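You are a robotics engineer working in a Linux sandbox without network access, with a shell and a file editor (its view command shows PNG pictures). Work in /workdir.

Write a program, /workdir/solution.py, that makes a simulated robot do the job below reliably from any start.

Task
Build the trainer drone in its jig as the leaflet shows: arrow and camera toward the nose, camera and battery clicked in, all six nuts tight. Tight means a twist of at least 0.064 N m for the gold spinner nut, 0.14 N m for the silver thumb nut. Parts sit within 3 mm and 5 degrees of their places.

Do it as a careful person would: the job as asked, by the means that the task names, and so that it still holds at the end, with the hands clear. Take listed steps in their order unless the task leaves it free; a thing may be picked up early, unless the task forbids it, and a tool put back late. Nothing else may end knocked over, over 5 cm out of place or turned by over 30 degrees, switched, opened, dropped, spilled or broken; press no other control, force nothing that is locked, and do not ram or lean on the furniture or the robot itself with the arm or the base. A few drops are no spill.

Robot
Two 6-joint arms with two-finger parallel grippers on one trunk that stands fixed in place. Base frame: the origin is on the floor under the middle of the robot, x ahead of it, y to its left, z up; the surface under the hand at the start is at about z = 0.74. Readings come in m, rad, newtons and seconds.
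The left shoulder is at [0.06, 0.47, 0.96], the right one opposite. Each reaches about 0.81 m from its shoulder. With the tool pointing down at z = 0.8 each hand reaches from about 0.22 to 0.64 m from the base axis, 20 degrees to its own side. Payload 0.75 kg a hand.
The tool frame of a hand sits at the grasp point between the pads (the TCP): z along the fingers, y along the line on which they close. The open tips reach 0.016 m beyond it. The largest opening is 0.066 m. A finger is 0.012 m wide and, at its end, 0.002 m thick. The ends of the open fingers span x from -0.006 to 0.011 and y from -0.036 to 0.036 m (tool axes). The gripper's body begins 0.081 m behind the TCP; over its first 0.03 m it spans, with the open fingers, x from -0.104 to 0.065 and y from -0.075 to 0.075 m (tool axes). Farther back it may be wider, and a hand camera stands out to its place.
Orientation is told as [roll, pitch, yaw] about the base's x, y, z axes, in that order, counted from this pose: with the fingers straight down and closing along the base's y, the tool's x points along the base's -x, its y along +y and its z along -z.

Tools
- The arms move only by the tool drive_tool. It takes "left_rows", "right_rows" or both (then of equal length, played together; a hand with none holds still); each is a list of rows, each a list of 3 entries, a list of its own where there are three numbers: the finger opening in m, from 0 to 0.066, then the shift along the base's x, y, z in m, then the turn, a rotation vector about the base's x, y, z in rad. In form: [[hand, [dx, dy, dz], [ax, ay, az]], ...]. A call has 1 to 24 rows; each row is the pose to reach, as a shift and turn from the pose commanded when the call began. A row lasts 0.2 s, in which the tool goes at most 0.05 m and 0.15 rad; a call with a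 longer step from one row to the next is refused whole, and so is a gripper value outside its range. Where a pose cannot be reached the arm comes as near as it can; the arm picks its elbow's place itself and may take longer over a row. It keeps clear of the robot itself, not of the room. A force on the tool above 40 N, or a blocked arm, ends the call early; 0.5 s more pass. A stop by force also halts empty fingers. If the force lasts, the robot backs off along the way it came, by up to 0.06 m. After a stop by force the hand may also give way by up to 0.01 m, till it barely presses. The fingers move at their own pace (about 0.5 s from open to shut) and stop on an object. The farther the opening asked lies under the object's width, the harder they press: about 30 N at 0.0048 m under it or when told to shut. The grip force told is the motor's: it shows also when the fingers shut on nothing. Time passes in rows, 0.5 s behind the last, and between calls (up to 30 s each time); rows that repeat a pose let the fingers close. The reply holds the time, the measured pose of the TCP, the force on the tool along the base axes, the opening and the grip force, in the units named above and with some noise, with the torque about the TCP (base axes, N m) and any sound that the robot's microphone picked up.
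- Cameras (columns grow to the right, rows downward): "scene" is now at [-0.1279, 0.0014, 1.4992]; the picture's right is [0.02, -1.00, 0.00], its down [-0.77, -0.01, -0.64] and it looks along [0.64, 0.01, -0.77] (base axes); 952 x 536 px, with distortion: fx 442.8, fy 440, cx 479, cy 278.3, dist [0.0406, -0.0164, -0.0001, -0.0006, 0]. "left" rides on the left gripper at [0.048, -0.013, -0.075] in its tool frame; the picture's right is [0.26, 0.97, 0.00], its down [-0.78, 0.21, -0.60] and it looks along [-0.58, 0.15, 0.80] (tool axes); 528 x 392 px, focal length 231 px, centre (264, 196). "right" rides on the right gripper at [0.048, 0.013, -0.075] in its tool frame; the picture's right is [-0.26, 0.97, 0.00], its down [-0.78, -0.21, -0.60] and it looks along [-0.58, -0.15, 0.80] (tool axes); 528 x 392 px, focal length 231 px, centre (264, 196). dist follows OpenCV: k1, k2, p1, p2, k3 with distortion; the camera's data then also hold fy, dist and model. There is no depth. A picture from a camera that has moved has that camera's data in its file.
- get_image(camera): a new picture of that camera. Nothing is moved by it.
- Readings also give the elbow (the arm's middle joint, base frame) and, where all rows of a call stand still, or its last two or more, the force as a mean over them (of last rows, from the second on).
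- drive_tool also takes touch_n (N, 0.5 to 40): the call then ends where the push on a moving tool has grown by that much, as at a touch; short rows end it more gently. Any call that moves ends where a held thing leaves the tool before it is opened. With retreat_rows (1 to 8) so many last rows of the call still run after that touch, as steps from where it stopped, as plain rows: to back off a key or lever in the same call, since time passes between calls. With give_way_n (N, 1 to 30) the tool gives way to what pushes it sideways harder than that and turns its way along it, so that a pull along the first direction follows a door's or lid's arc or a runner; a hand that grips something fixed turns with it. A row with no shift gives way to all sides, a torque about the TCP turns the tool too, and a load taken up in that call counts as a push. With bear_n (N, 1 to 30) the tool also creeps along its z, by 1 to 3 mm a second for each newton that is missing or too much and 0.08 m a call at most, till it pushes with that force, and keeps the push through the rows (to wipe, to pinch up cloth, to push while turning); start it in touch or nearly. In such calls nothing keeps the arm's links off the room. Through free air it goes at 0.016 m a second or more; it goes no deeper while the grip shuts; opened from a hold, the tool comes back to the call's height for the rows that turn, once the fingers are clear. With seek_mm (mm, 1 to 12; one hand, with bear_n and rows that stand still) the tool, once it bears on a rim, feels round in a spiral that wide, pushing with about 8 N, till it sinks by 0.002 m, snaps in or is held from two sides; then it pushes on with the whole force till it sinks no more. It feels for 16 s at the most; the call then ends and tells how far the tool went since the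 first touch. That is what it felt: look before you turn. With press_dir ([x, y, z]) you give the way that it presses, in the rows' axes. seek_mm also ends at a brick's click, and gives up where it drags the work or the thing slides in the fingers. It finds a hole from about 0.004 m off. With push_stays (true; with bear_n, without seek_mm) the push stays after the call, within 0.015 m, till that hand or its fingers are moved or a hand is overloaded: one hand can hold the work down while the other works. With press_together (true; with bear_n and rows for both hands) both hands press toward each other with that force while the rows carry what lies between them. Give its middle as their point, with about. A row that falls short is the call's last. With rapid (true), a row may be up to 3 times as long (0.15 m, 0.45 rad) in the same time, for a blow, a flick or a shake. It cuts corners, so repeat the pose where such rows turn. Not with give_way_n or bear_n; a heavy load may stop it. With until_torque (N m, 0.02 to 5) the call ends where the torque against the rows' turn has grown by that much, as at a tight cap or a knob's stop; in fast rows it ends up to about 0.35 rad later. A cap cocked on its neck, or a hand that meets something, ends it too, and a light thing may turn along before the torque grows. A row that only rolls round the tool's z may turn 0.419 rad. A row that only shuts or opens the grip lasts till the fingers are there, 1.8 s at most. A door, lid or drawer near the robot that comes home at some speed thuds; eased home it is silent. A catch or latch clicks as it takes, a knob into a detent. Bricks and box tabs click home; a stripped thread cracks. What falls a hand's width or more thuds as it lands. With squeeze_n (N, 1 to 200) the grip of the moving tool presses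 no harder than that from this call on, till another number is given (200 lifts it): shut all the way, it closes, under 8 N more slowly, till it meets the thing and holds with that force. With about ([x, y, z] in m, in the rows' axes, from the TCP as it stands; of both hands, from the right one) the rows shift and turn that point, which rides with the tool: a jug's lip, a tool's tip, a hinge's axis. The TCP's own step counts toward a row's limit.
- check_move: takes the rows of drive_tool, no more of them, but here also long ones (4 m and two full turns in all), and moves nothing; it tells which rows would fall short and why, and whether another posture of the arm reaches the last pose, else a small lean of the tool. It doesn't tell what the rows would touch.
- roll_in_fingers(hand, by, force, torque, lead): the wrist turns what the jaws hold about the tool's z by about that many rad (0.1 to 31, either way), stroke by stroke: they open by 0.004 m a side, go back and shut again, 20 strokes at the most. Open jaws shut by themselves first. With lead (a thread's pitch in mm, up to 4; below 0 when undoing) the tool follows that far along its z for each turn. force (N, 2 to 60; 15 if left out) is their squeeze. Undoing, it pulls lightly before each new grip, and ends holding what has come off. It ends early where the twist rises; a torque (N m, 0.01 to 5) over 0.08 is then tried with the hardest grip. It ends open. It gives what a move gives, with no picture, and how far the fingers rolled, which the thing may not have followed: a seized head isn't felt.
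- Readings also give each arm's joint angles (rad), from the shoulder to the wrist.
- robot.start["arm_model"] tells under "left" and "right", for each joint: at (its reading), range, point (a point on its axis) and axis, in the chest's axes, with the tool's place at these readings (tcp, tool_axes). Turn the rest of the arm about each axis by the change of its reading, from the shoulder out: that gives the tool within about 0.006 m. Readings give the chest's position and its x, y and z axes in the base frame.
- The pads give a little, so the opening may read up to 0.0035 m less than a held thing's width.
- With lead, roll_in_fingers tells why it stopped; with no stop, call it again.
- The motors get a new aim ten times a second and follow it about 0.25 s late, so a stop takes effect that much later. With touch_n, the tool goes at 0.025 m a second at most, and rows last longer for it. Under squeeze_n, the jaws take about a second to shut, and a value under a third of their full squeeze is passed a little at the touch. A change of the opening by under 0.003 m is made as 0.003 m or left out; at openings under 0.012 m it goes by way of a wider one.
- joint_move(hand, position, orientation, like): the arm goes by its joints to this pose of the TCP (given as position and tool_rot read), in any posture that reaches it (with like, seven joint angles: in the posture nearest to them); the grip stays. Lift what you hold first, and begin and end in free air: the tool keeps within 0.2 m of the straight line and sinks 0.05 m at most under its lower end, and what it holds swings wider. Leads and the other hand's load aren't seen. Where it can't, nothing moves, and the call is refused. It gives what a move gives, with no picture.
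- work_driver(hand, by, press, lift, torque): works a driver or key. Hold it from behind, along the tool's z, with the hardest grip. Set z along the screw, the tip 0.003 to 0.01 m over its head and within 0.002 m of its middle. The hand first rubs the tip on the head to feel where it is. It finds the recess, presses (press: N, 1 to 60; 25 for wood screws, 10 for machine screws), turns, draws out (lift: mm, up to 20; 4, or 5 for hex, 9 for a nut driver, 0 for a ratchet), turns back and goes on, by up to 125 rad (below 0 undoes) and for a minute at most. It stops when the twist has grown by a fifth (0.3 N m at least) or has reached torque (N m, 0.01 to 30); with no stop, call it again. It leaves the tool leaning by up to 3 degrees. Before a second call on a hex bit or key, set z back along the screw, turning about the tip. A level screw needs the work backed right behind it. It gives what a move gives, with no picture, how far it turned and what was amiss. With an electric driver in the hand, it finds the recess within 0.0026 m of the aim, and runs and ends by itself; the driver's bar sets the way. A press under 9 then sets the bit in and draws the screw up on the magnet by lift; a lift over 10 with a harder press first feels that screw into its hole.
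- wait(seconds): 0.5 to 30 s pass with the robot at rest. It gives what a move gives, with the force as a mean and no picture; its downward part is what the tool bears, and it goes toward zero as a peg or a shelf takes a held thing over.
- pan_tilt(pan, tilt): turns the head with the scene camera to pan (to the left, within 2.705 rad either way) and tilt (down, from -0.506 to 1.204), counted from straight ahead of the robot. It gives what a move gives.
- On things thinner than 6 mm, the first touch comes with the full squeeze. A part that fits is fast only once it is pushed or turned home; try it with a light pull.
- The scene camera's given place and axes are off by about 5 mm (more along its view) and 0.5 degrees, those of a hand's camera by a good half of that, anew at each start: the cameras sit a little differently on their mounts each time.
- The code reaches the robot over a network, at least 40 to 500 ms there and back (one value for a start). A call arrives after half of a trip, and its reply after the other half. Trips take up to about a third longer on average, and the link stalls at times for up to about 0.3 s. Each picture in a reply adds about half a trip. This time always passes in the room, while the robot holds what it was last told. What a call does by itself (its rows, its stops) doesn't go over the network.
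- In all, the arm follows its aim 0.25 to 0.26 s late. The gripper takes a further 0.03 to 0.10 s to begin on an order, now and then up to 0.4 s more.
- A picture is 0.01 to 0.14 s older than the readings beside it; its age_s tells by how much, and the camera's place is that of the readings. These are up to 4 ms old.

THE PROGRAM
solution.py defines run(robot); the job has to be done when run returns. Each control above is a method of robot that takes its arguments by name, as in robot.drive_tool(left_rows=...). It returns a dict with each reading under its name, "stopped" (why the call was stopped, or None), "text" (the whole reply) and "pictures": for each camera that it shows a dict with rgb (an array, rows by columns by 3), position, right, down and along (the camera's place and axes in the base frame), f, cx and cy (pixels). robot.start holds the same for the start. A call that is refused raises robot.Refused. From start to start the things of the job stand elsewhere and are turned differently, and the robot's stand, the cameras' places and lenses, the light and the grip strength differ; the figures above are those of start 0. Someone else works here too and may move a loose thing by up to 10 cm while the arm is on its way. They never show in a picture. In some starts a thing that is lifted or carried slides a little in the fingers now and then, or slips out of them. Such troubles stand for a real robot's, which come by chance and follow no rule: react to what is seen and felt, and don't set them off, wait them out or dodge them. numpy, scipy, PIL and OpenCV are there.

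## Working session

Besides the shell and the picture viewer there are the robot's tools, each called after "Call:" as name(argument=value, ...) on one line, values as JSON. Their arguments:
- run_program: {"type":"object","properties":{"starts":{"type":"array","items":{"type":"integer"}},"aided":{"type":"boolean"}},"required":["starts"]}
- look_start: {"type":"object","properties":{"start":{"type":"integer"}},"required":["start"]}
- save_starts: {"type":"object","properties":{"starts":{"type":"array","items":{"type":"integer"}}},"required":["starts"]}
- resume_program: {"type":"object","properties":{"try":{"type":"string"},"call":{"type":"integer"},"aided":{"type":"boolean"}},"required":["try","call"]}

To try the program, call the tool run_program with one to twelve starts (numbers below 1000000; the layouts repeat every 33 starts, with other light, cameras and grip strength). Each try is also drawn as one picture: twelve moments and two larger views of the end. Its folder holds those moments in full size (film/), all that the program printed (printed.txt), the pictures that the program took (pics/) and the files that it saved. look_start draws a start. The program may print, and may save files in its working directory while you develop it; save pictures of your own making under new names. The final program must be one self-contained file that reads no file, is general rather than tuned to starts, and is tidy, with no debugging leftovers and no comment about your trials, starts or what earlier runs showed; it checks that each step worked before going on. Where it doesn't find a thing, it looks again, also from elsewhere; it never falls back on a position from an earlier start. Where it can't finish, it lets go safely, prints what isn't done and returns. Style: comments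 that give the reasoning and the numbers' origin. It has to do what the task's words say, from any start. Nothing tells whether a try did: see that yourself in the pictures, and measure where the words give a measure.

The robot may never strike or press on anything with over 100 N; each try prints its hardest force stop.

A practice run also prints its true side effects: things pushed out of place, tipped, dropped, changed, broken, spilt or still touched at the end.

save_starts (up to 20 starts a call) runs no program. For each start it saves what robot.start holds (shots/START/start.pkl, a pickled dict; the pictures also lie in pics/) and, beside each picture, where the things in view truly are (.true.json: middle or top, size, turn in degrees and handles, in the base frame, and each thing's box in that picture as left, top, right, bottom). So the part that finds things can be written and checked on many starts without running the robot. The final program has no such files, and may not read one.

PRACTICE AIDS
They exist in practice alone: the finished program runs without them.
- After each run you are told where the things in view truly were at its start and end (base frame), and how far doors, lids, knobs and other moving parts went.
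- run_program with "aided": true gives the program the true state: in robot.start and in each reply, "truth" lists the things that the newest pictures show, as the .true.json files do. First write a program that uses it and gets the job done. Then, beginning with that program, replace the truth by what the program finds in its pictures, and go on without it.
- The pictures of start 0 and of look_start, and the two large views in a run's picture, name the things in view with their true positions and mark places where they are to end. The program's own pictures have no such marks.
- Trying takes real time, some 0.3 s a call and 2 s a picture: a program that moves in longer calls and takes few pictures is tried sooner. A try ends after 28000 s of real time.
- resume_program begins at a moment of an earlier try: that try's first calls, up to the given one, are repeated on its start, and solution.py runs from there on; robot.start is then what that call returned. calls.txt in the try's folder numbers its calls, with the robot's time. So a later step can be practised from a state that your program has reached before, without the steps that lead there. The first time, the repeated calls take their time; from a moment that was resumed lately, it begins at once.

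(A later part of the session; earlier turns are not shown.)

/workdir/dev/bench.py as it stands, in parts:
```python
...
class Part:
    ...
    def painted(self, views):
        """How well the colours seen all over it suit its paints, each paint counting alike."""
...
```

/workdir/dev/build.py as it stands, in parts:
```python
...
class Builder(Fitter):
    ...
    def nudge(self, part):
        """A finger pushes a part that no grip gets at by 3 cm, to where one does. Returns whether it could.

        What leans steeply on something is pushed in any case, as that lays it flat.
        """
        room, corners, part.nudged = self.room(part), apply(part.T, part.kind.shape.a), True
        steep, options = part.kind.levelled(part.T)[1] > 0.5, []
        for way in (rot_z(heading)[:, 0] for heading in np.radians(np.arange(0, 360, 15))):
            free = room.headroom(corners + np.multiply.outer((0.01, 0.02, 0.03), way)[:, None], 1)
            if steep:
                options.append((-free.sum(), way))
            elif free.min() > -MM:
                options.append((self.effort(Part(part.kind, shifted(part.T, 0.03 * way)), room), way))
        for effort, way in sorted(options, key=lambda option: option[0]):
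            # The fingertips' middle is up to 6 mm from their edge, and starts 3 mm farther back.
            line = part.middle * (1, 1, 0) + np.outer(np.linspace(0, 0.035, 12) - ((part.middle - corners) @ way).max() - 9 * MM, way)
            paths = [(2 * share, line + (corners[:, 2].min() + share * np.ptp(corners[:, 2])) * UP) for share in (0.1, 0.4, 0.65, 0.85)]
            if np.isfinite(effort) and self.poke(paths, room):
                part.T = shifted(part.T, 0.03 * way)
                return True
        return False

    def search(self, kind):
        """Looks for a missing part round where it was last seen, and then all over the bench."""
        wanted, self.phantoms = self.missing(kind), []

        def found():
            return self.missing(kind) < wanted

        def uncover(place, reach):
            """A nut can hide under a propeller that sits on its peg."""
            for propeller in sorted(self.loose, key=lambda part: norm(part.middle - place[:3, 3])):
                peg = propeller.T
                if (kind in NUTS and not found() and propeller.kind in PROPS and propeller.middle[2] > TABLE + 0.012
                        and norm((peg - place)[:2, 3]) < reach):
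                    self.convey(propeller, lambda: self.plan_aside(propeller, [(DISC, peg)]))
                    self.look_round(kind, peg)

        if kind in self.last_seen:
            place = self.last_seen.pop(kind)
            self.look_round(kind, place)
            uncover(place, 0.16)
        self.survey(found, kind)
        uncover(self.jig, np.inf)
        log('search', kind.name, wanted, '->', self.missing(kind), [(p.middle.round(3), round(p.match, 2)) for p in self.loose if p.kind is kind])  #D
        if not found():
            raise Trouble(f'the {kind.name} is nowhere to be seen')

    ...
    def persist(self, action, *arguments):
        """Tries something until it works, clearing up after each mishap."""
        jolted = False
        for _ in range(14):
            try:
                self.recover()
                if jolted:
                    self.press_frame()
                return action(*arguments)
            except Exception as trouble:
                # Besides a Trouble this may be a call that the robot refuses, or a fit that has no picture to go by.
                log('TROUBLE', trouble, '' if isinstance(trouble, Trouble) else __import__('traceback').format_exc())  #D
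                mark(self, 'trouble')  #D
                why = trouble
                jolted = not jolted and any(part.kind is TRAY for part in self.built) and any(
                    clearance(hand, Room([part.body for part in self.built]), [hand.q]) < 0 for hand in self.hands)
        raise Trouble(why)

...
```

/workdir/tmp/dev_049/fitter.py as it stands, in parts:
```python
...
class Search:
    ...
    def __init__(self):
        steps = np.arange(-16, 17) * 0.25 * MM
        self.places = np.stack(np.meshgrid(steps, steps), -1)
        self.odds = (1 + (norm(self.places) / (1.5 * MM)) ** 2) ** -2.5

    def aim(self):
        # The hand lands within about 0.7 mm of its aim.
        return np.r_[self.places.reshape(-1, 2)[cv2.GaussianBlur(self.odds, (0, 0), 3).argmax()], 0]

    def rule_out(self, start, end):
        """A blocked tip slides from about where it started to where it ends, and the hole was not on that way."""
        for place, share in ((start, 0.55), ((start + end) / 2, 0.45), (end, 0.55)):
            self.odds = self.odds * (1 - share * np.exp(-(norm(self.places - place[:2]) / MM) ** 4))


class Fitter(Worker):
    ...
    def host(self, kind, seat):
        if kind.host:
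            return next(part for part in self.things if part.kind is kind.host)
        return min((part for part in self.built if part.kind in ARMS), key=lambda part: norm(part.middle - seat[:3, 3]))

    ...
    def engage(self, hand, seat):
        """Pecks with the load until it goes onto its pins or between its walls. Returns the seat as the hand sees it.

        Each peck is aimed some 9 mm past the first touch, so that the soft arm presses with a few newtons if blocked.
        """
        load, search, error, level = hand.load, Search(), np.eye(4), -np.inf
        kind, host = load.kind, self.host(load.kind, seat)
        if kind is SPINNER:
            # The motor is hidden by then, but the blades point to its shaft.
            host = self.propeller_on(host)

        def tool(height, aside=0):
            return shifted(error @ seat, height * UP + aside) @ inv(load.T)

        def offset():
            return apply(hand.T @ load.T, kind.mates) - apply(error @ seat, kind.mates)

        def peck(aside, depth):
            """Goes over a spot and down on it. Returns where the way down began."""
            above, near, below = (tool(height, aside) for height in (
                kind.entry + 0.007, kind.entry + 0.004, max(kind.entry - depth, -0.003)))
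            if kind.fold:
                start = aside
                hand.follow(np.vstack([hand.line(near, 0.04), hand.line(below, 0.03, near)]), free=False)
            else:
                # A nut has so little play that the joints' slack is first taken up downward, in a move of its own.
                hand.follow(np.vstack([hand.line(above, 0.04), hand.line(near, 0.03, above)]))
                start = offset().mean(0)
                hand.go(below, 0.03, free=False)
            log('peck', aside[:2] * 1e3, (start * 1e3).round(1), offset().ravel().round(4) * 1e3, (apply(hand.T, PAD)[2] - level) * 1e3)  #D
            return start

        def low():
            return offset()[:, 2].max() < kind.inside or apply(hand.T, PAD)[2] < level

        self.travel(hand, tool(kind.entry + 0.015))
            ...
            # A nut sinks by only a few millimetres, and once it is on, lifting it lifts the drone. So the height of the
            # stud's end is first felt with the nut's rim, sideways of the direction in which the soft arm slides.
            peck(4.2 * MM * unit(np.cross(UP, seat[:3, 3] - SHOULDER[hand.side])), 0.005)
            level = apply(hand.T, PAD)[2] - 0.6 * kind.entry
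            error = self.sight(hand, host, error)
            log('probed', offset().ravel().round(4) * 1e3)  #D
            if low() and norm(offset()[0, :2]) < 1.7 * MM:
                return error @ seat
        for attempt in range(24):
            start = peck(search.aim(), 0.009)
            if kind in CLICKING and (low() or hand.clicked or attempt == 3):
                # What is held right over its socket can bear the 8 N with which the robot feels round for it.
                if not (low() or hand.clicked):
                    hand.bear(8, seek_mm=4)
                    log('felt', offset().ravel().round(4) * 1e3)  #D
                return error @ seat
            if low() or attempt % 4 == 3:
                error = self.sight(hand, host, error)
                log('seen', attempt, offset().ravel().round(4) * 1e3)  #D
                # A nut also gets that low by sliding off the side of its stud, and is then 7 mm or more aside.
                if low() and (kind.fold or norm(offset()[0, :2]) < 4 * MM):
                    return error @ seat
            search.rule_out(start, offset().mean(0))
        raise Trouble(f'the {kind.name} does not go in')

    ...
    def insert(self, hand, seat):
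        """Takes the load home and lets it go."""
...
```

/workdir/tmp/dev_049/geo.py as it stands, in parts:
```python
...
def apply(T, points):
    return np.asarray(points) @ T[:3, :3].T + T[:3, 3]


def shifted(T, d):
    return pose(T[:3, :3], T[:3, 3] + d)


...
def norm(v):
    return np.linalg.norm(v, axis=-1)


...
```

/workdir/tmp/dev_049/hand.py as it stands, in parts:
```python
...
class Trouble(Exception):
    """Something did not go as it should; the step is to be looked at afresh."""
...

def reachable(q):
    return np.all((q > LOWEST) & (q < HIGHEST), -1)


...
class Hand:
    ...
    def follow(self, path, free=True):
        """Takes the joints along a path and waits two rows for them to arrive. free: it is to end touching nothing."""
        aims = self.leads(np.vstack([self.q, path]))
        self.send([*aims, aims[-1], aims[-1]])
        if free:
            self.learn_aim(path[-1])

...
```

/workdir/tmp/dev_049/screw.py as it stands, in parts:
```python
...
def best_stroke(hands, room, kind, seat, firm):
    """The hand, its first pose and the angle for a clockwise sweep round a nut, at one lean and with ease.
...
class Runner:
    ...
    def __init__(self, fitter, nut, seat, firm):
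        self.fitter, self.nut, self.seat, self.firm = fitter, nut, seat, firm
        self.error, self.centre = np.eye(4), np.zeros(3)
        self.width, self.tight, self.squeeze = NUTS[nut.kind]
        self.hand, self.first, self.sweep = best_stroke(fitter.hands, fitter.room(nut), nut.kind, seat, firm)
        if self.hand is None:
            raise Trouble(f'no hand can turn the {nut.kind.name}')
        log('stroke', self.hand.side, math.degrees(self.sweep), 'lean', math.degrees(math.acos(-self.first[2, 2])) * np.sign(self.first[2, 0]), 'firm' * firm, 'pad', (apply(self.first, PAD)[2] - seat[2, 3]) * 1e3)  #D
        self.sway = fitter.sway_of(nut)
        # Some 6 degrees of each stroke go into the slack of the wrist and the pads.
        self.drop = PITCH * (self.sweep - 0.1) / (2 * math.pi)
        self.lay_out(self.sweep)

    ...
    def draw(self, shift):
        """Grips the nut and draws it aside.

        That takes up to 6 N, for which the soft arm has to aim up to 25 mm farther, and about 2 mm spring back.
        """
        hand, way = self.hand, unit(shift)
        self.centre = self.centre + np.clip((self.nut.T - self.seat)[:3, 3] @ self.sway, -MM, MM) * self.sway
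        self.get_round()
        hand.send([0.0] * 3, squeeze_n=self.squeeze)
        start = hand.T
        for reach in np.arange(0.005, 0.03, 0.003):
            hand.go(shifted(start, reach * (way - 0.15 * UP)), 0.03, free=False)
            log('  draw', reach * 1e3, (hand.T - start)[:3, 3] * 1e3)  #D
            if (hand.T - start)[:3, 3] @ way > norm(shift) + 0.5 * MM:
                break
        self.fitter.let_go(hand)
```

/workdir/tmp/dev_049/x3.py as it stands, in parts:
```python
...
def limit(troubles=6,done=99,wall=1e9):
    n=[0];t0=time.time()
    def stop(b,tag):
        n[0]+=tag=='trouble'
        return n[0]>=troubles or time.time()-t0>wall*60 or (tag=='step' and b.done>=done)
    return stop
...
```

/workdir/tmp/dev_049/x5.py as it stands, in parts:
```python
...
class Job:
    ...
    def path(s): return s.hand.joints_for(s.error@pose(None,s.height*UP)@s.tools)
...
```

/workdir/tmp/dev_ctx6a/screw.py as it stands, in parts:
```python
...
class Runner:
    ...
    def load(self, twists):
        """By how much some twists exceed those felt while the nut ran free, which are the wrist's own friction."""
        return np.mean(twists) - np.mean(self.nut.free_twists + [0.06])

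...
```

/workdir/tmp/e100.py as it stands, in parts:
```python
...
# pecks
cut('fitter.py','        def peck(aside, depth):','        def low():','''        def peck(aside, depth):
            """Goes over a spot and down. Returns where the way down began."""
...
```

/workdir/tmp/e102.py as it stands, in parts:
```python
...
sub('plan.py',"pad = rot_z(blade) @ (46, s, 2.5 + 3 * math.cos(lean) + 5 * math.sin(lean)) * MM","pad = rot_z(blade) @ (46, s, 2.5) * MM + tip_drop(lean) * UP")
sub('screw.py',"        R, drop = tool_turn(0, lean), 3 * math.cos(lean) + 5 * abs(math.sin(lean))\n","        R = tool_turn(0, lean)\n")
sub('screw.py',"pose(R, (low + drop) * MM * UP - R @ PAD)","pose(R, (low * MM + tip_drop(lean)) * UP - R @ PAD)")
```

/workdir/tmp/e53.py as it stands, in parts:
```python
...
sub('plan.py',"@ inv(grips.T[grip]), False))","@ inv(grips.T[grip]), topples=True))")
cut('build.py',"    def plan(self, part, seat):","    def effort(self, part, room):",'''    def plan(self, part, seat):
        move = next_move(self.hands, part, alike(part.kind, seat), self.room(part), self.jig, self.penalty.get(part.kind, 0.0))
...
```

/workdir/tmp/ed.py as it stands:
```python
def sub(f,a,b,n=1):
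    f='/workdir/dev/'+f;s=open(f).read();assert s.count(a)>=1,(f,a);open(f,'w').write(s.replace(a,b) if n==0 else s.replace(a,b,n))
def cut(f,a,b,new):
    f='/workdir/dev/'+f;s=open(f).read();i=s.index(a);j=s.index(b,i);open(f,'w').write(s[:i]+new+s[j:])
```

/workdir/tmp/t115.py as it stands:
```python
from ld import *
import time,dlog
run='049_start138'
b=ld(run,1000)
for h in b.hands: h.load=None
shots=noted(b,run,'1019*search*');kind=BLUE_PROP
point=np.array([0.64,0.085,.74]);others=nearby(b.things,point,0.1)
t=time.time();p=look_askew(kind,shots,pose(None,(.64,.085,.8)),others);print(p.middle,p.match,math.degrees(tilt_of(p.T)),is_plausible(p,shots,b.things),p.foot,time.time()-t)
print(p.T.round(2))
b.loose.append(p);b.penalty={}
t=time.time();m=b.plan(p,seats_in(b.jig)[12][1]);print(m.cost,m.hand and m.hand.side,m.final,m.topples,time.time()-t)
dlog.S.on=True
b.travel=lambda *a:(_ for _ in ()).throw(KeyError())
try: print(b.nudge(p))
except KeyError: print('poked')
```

```bash
cd /workdir/tmp; cat > e54.py <<'E'
from ed import *
sub('build.py',"""            line = part.middle * (1, 1, 0) + np.outer(np.linspace(0, 0.035, 12) - ((part.middle - corners) @ way).max() - 9 * MM, way)
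""","""            start = -((part.middle - corners) @ way).max() - 9 * MM
            line = part.middle * (1, 1, 0) + np.outer(np.linspace(start, 0.02 if steep else start + 0.035, 14), way)
""")
# B
sub('screw.py',"best_stroke(fitter.hands, fitter.room(nut), nut.kind, seat, firm)","best_stroke(fitter.hands, room, nut.kind, seat, firm)")
sub('screw.py',"""        self.hand, self.first, self.sweep = best_stroke(""","""        # A motor may stand some millimetres off the seat, and then the strokes move along with it.
        room = fitter.room(nut, *([] if nut.kind.host else [fitter.host(nut.kind, seat)]))
        self.hand, self.first, self.sweep = best_stroke(""")
# D
sub('fitter.py',"""        kind, host = load.kind, self.host(load.kind, seat)
        if kind is SPINNER:""","""        kind, host, axis = load.kind, self.host(load.kind, seat), load.T[:3, 2]
        if kind is SPINNER:""")
sub('fitter.py',"""                if low() and (kind.fold or norm(offset()[0, :2]) < 4 * MM):
                    return error @ seat
""","""                # One that is only just so low may yet be perched on the stud's edge, 3 mm aside.
                if low() and (kind.fold or norm(offset()[0, :2]) < (4 if low(MM) else 2.5) * MM):
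                    return error @ seat
                if kind in PROPS and norm(load.T[:3, 2] - axis) > 0.17:
                    raise Trouble(f'the {kind.name} has tipped in the fingers')
""")
sub('fitter.py',"""        def low():
            return offset()[:, 2].max() < kind.inside or apply(hand.T, PAD)[2] < level
""","""        def low(by=0.0):
            return offset()[:, 2].max() < kind.inside or apply(hand.T, PAD)[2] < level - by
""")
E
python e54.py; python t115.py | tail -2; cat t100.py | head -40; cat t107.py
```

```text
 995 poke left 2.98 [0.669 0.051 0.817] [0.616 0.104 0.817]
poked
import glob,re,sys
for b in sys.argv[1:]:
  for d in sorted(glob.glob(f'/workdir/runs/{b}_*')):
    L=open(d+'/out.txt').read().split('\n');kind=None
    for i,l in enumerate(L):
        m=re.match(r'\s*(\d+) move (.*?) (left|right)',l)
        if m: kind=m.group(2);lean=l.split('lean')[-1];side=m.group(3)[0];probe=None
        if ' probed ' in l: probe=l.split('probed')[1]
        if 'MARK engaged' in l and 'nut' in kind:
            pk=[x for x in L[max(0,i-8):i] if ' peck ' in x]
            seen=[x for x in L[i-2:i] if ' seen ' in x or 'probed' in x]
            ih=[x for x in L[i-8:i] if 'in hand' in x]
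            nx=[x for x in L[i:i+22] if re.match(r'\s*\d+ nut ',x)][:2];mt=[x.split()[2] for x in L[i:i+22] if '  match ' in x][:2]
            print(d[-3:],kind[:5],side,lean.strip()[:2],' '.join(seen[-1].split()),'lvl',pk[-1].split()[-1] if pk else '', 'pr',probe.split()[-1],'ih',' '.join(ih[-1].split()[3:6]),ih[-1].split()[-2],'|',mt,re.sub(r'\(\[.*?\],','(',nx[-1].split('->')[1]) if nx else '')
import glob,re,sys,numpy as np
for b in sys.argv[1:]:
  for d in sorted(glob.glob(f'/workdir/runs/{b}_*')):
    R={}
    for l in open(d+'/out.txt'):
        m=re.match(r'\s*(\d+) move (.*?) (left|right) \S+ \S+ \[(\S+) (\S+)',l)
        if m: kind=m[2];key=(m[1]+kind[0]+m[3][0],round(np.hypot(float(m[4])-60,float(m[5])-(470 if m[3]=='left' else -470))),l.split('lean')[-1].strip()[:2])
        if ' peck ' in l and 'nut' in kind:
            v=[np.array(x.split(),float) for x in re.findall(r'\[(.*?)\]',l)];R.setdefault(key,[]).append((*(v[1][:2]-v[0]),v[1][2]-(10.5 if 'thumb' in kind else 8)))
    print(d[-3:],' | '.join(f'{k[0]} r{k[1]} L{k[2]} n{len(v)} xy{np.sqrt(np.var(np.array(v)[1:,:2],0).sum()):.1f} z{np.mean(np.array(v)[1:,2]):.1f}±{np.std(np.array(v)[1:,2]):.1f}' for k,v in R.items() if len(v)>4))
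```

```bash
cd /workdir/tmp; python t100.py 049 042 | python -c "
import sys,re,math
for l in sys.stdin:
    m=re.search(r'\[(.*?)\] lvl (\S+)',l)
    if not m: continue
    x,y,z=map(float,m[1].split());lv=float(m[2]);th='thumb' in l
    if math.hypot(x,y)>2.2 or (z>(2.8 if th else 1.3) and lv>-1): print(l[:150].strip(),'xy %.1f'%math.hypot(x,y))
"
```

```text
133 thumb l 12 978 seen 1 [ 3.3 -0.1 2.6] lvl -1.68 pr 8.2] ih [-0.9 0.1 -0.4 0.64 | ['0.65', '0.58']  [ 0.3 -0.1  5.8] ( 0.811, 87.0, 0) xy 3.3
135 spinn l 42 1838 seen 7 [-0.6 2.3 2.1] lvl -1.07 pr 5.4] ih [-0.5 0.1 -0.3 0.51 | ['0.46', '0.45']  [ 4.8 -5.   4.8] xy 2.4
136 thumb r 23 520 seen 7 [3.1 1.9 4.3] lvl -0.48 pr 8.4] ih [2.1 -0.3 0.8 0.68 | ['0.40', '0.42']  [2.7 0.5 5.7] ( 0.809, 43.0, 27) xy 3.6
137 thumb l 17 548 seen 3 [-1.8 -2.3 0.2] lvl -3.88 pr 7.8] ih [0.1 -0.1 0.5 0.65 | ['0.65', '0.59']  [0.6 0.6 5.3] ( 0.811, -141.0, 0) xy 2.9
137 spinn l 18 1235 seen 20 [-1.6 -2.2 0.3] lvl 1.11 pr 2.2] ih [-0.3 0.2 0.4 0.50 | ['0.44', '0.51']  [-1.   1.2  4.7] xy 2.7
141 thumb l 11 609 seen 0 [ 2.3 -0.4 0.7] lvl -2.99 pr 7.6] ih [0.6 -0.1 -1.4 0.65 | ['0.64', '0.63']  [-0.5 -0.2  4.9] ( 0.811, -83.0, 0) xy 2.3
142 spinn l 48 1225 seen 19 [-1.3 -1.5 1.7] lvl -0.39 pr ] ih [-1.1 -0.2 -0.5 0.56 | ['0.62', '0.61']  [1.3 0.2 5.4] xy 2.0
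142 spinn l 48 1696 seen 10 [-0.1 1.2 1.8] lvl -0.09 pr 4.1] ih [-0.8 -0.1 -0.6 0.56 | ['0.57', '0.58']  [-2.8 -1.3  5.3] xy 1.2
142 spinn l 42 1948 seen 8 [-1.5 -0.8 2.5] lvl -0.40 pr 6.3] ih [-1.1 -0.2 0.1 0.59 | ['0.38', '0.36']  [0.3 1.3 6.2] xy 1.7
143 thumb l 35 662 seen 1 [0.5 0.6 3.9] lvl -0.02 pr 8.2] ih [0.3 -0.1 -0.4 0.74 | ['0.71', '0.71']  [ 0.1 -0.   5.2] ( 0.811, 3.0, 0) xy 0.8
143 spinn l 36 1444 seen 10 [0.2 2.3 1.3] lvl 0.90 pr 2.1] ih [-0.4 0.3 -1.8 0.46 | ['0.66', '0.58']  [ 0.3 -0.9  6. ] xy 2.3
143 spinn l 42 2255 seen 2 [1.5 0.2 2.1] lvl -0.74 pr 2.8] ih [-0.3 0.3 -1.0 0.40 | ['0.39', '0.38']  [ 0.  -1.9  4.1] xy 1.5
121 spinn l 36 1855 seen 0 [-0.2 -2.5 1.1] lvl -1.49 pr 4.8] ih [-0.1 -0.0 -1.1 0.54 | ['0.38', '0.40']  [-3.   3.8  6.9] xy 2.5
123 spinn l 37 2052 seen 9 [-0.8 2.1 0.4] lvl -1.68 pr 4.9] ih [-0.8 -0.1 -1.7 0.54 | ['0.49', '0.39']  [ 4.6 -3.3  5.4] xy 2.2
126 spinn r 34 1736 seen 1 [-0.5 1.4 1.6] lvl -0.01 pr 3.4] ih [-0.2 -0.1 -0.1 0.42 | ['0.61', '0.60']  [-1.6 -1.4  6.1] xy 1.5
127 thumb l 41 743 seen 1 [0.3 2.4 0.5] lvl -3.28 pr 7.6] ih [0.1 -0.1 -1.3 0.75 | ['0.63', '0.68']  [0.1 1.2 5.5] ( 0.811, 36.0, 0) xy 2.4
```

```bash
cd /workdir/tmp; cat > e55.py <<'E'
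from ed import *
cut('fitter.py',"        self.odds = (1 + (norm(self.places) / (1.5 * MM)) ** 2) ** -2.5","        for place, share in",'''        self.odds = (1 + (norm(self.places) / (1.5 * MM)) ** 2) ** -2.5
        self.strays = []

    def aim(self):
        # The hand lands within about 0.7 mm of its aim, once the way that it has strayed so far is allowed for.
        best = np.r_[self.places.reshape(-1, 2)[cv2.GaussianBlur(self.odds, (0, 0), 3).argmax()], 0]
        return best - np.sum(self.strays, 0) / (len(self.strays) + 2)

    def rule_out(self, start, end):
        """A blocked tip slides from about where it started to where it ends, and the hole was not on that way."""
''')
cut('fitter.py',"        def peck(aside, depth):","            log('peck'",'''        def peck(aside, depth, quick=False):
            """Goes over a spot and down on it. Returns where the way down began, which is measured unless it is quick."""
            above, near, below = (tool(height, aside) for height in (
                kind.entry + 0.007, kind.entry + 0.004, max(kind.entry - depth, -0.003)))
            if quick:
                start = aside
                hand.follow(np.vstack([hand.line(near, 0.04), hand.line(below, 0.03, near)]), free=False)
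            else:
                # The joints' slack is first taken up downward, in a move of its own.
                hand.follow(np.vstack([hand.line(above, 0.04), hand.line(near, 0.03, above)]), free=False)
                start = offset().mean(0)
                search.strays.append((start - aside) * (1, 1, 0))
                hand.go(below, 0.03, free=False)
''')
sub('fitter.py',"""        for attempt in range(24):
            start = peck(search.aim(), 0.009)
""","""        for attempt in range(32):
            # All but the nuts have enough play to go in within a few quick pecks, as a rule.
            start = peck(search.aim(), 0.009, quick=kind.fold and attempt < 6)
""")
sub('screw.py',"""        for reach in np.arange(0.005, 0.03, 0.003):
            hand.go(shifted(start, reach * (way - 0.15 * UP)), 0.03, free=False)
            log('  draw', reach * 1e3, (hand.T - start)[:3, 3] * 1e3)  #D
            if (hand.T - start)[:3, 3] @ way > norm(shift) + 0.5 * MM:
                break
""","""        # If the robot stops the pull for its force, the next look tells how far the motor has come.
        with contextlib.suppress(Stopped):
            for reach in np.arange(0.005, 0.03, 0.003):
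                hand.go(shifted(start, reach * (way - 0.15 * UP)), 0.03, free=False)
                log('  draw', reach * 1e3, (hand.T - start)[:3, 3] * 1e3)  #D
                if (hand.T - start)[:3, 3] @ way > norm(shift) + 0.5 * MM:
                    break
""")
E
python e55.py; bash f.sh 049_start134 1900 2400 'stroke\|frame\|match\|MARK\|settle\|bear' 170 | grep -A60 -m1 "true up" | head -70
```

```text
2014 true up -3.57 
2019 nut 0.00 -> [ 3.1 -4.6  0.5] 
2023 nut 0.50 -> [ 2.3 -3.1  1.2] 
2023   again [ 0.308  0.754 -3.333]
2029 STOP drive_tool stopped in row 4 (left hand): the force on the tool passed its limit at 40 N (the readings are from after the stop); the commanded pose is now the me
2029 TROUBLE the left hand was stopped: stopped in row 4 (left hand): the force on the tool passed its limit at 40 N (the readings are from after the stop); the commanded
2044 true up -3.74 
2049 nut 0.00 -> [ 2.5 -3.1  0.6] 
2053 nut 0.57 -> [ 1.8 -2.4  1.6] 
2055 STOP drive_tool stopped in row 4 (left hand): the force on the tool passed its limit at 40 N (the readings are from after the stop); the commanded pose is now the me
2055 TROUBLE the left hand was stopped: stopped in row 4 (left hand): the force on the tool passed its limit at 40 N (the readings are from after the stop); the commanded
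2065 true up -3.41 
2070 nut 0.00 -> [ 1.4 -2.7  0.4] 
2074 nut 0.45 -> [ 0.7 -2.   1.8] 
2076 STOP drive_tool stopped in row 4 (left hand): the force on the tool passed its limit at 40 N (the readings are from after the stop); the commanded pose is now the me
2076 TROUBLE the left hand was stopped: stopped in row 4 (left hand): the force on the tool passed its limit at 40 N (the readings are from after the stop); the commanded
2093 true up 3.16 
2096 nut 0.00 -> [0.6 1.5 0. ] 
2100 nut 0.01 -> [ 1.   1.9 -0.2] 
2102   draw 5.00 [-1.867 -1.426 -0.03 ]
2103   draw 8.00 [-2.809 -1.978  0.074]
2104 STOP drive_tool stopped in row 5 (right hand): the force on the tool passed its limit at 40 N (the readings are from after the stop); the commanded pose is now the m
2104 TROUBLE the right hand was stopped: stopped in row 5 (right hand): the force on the tool passed its limit at 40 N (the readings are from after the stop); the command
2117 true up 0.37 
2123 true up -4.37 
2125 nut 0.00 -> [ 3.5  3.2 -0.3] 
2129 nut -0.32 -> [2.9 2.7 0.7] 
2131   draw 5.00 [-1.345 -1.254  0.   ]
2132   draw 8.00 [-2.617 -2.782  0.202]
2133   draw 11.00 [-4.654 -5.886  0.968]
2139 true up 0.84 
2145 true up 3.57 
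2147 nut 0.00 -> [ 1.5 -2.2  0.3] 
2151 nut 0.28 -> [ 1.8 -2.7  0.6] 
2153   draw 5.00 [-1.116  1.287  0.095]
2154   draw 8.00 [-1.431  1.562 -0.017]
2155   draw 11.00 [-1.325  1.847 -0.113]
2156   draw 14.00 [-2.153  2.331 -0.033]
2157   draw 17.00 [-3.456  3.503 -1.634]
2163 true up 0.95 
2174 FINISHED []
2174 END rss 307 cpu 225.30 clock 6234.30 wall 3618.87
```

```bash
cd /workdir/tmp; cat > e56.py <<'E'
from ed import *
sub('hand.py',"def reachable(q):",'''class Missing(Trouble):
    """A search of the whole bench has not turned up a part."""


def reachable(q):''')
sub('build.py',"raise Trouble(f'the {kind.name} is nowhere to be seen')","raise Missing(f'the {kind.name} is nowhere to be seen')")
sub('build.py',"""        jolted = False
        for _ in range(14):
            try:""","""        jolted, patience = False, 24
        while patience > 0:
            try:""")
sub('build.py',"""                why = trouble
""","""                why, patience = trouble, patience - (6 if isinstance(trouble, Missing) else 1)
""")
E
python e56.py; sed -n '/def find_nut/,/return found.T/p' ../dev/fitter.py | tail -8; for r in ../runs/049_* ../runs/042_*; do awk '/ move /{k=$3} /   match /{if(k=="thumb"||k=="battery")print $3}' $r/out.txt; done | sort -n | awk '{c[int($1*20)]++} END{for(i=0;i<20;i++) if(c[i]) printf "%.2f:%d ", i/20, c[i]; print ""}'
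```

```text
        starts = [0 * UP, rise * UP, -rise * UP] + [aside * MM * sway for aside in (3, -3, 6.5, -6.5) if gold]
        found = max((Part(nut.kind, *fit(shots, nut.kind.shape, shifted(guess, start), others, sd, (5, 3, 2))[:2]) for start in starts),
                    key=lambda seen: seen.match + gold * seen.painted(shots))
        for shot in shots: note('nut', shot, [found.body], others)  #D
        log('   match', found.match, found.painted(shots))  #D
        if (found.painted(shots) if gold else found.match) < 0.2:
            self.lose(nut)
        return found.T
0.15:1 0.20:6 0.25:2 0.30:1 0.35:1 0.40:2 0.45:21 0.50:42 0.55:82 0.60:180 0.65:177 0.70:63 0.75:21 0.80:2 
```

```bash
cd /workdir/tmp; python - <<'E'
from ed import *
sub('fitter.py',"""        if (found.painted(shots) if gold else found.match) < 0.2:
""","""        # A bare stud passes for a thumb nut with a match of up to 0.3, and a nut on it has 0.45 or more.
        if found.painted(shots) < 0.2 if gold else found.match < 0.34:
""")
E
cat > ../solution.py <<'E'
import sys;sys.path.insert(0,'/workdir/dev')
import x3
def run(robot): x3.run(robot,stop=x3.limit(30,99,85))
E
cd ../dev; python -m pyflakes *.py 2>/dev/null | grep -v "import \*\|may be undefined\|^x\|^dbg\|^ex\|^pm\|^kin" | head; cd ..; python make.py tmp/built.py; python -m pyflakes tmp/built.py | head; python -c "
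import sys;sys.path.insert(0,'tmp');import built"
cp -r dev tmp/dev_051
```

```text
python3.13: No module named pyflakes
```

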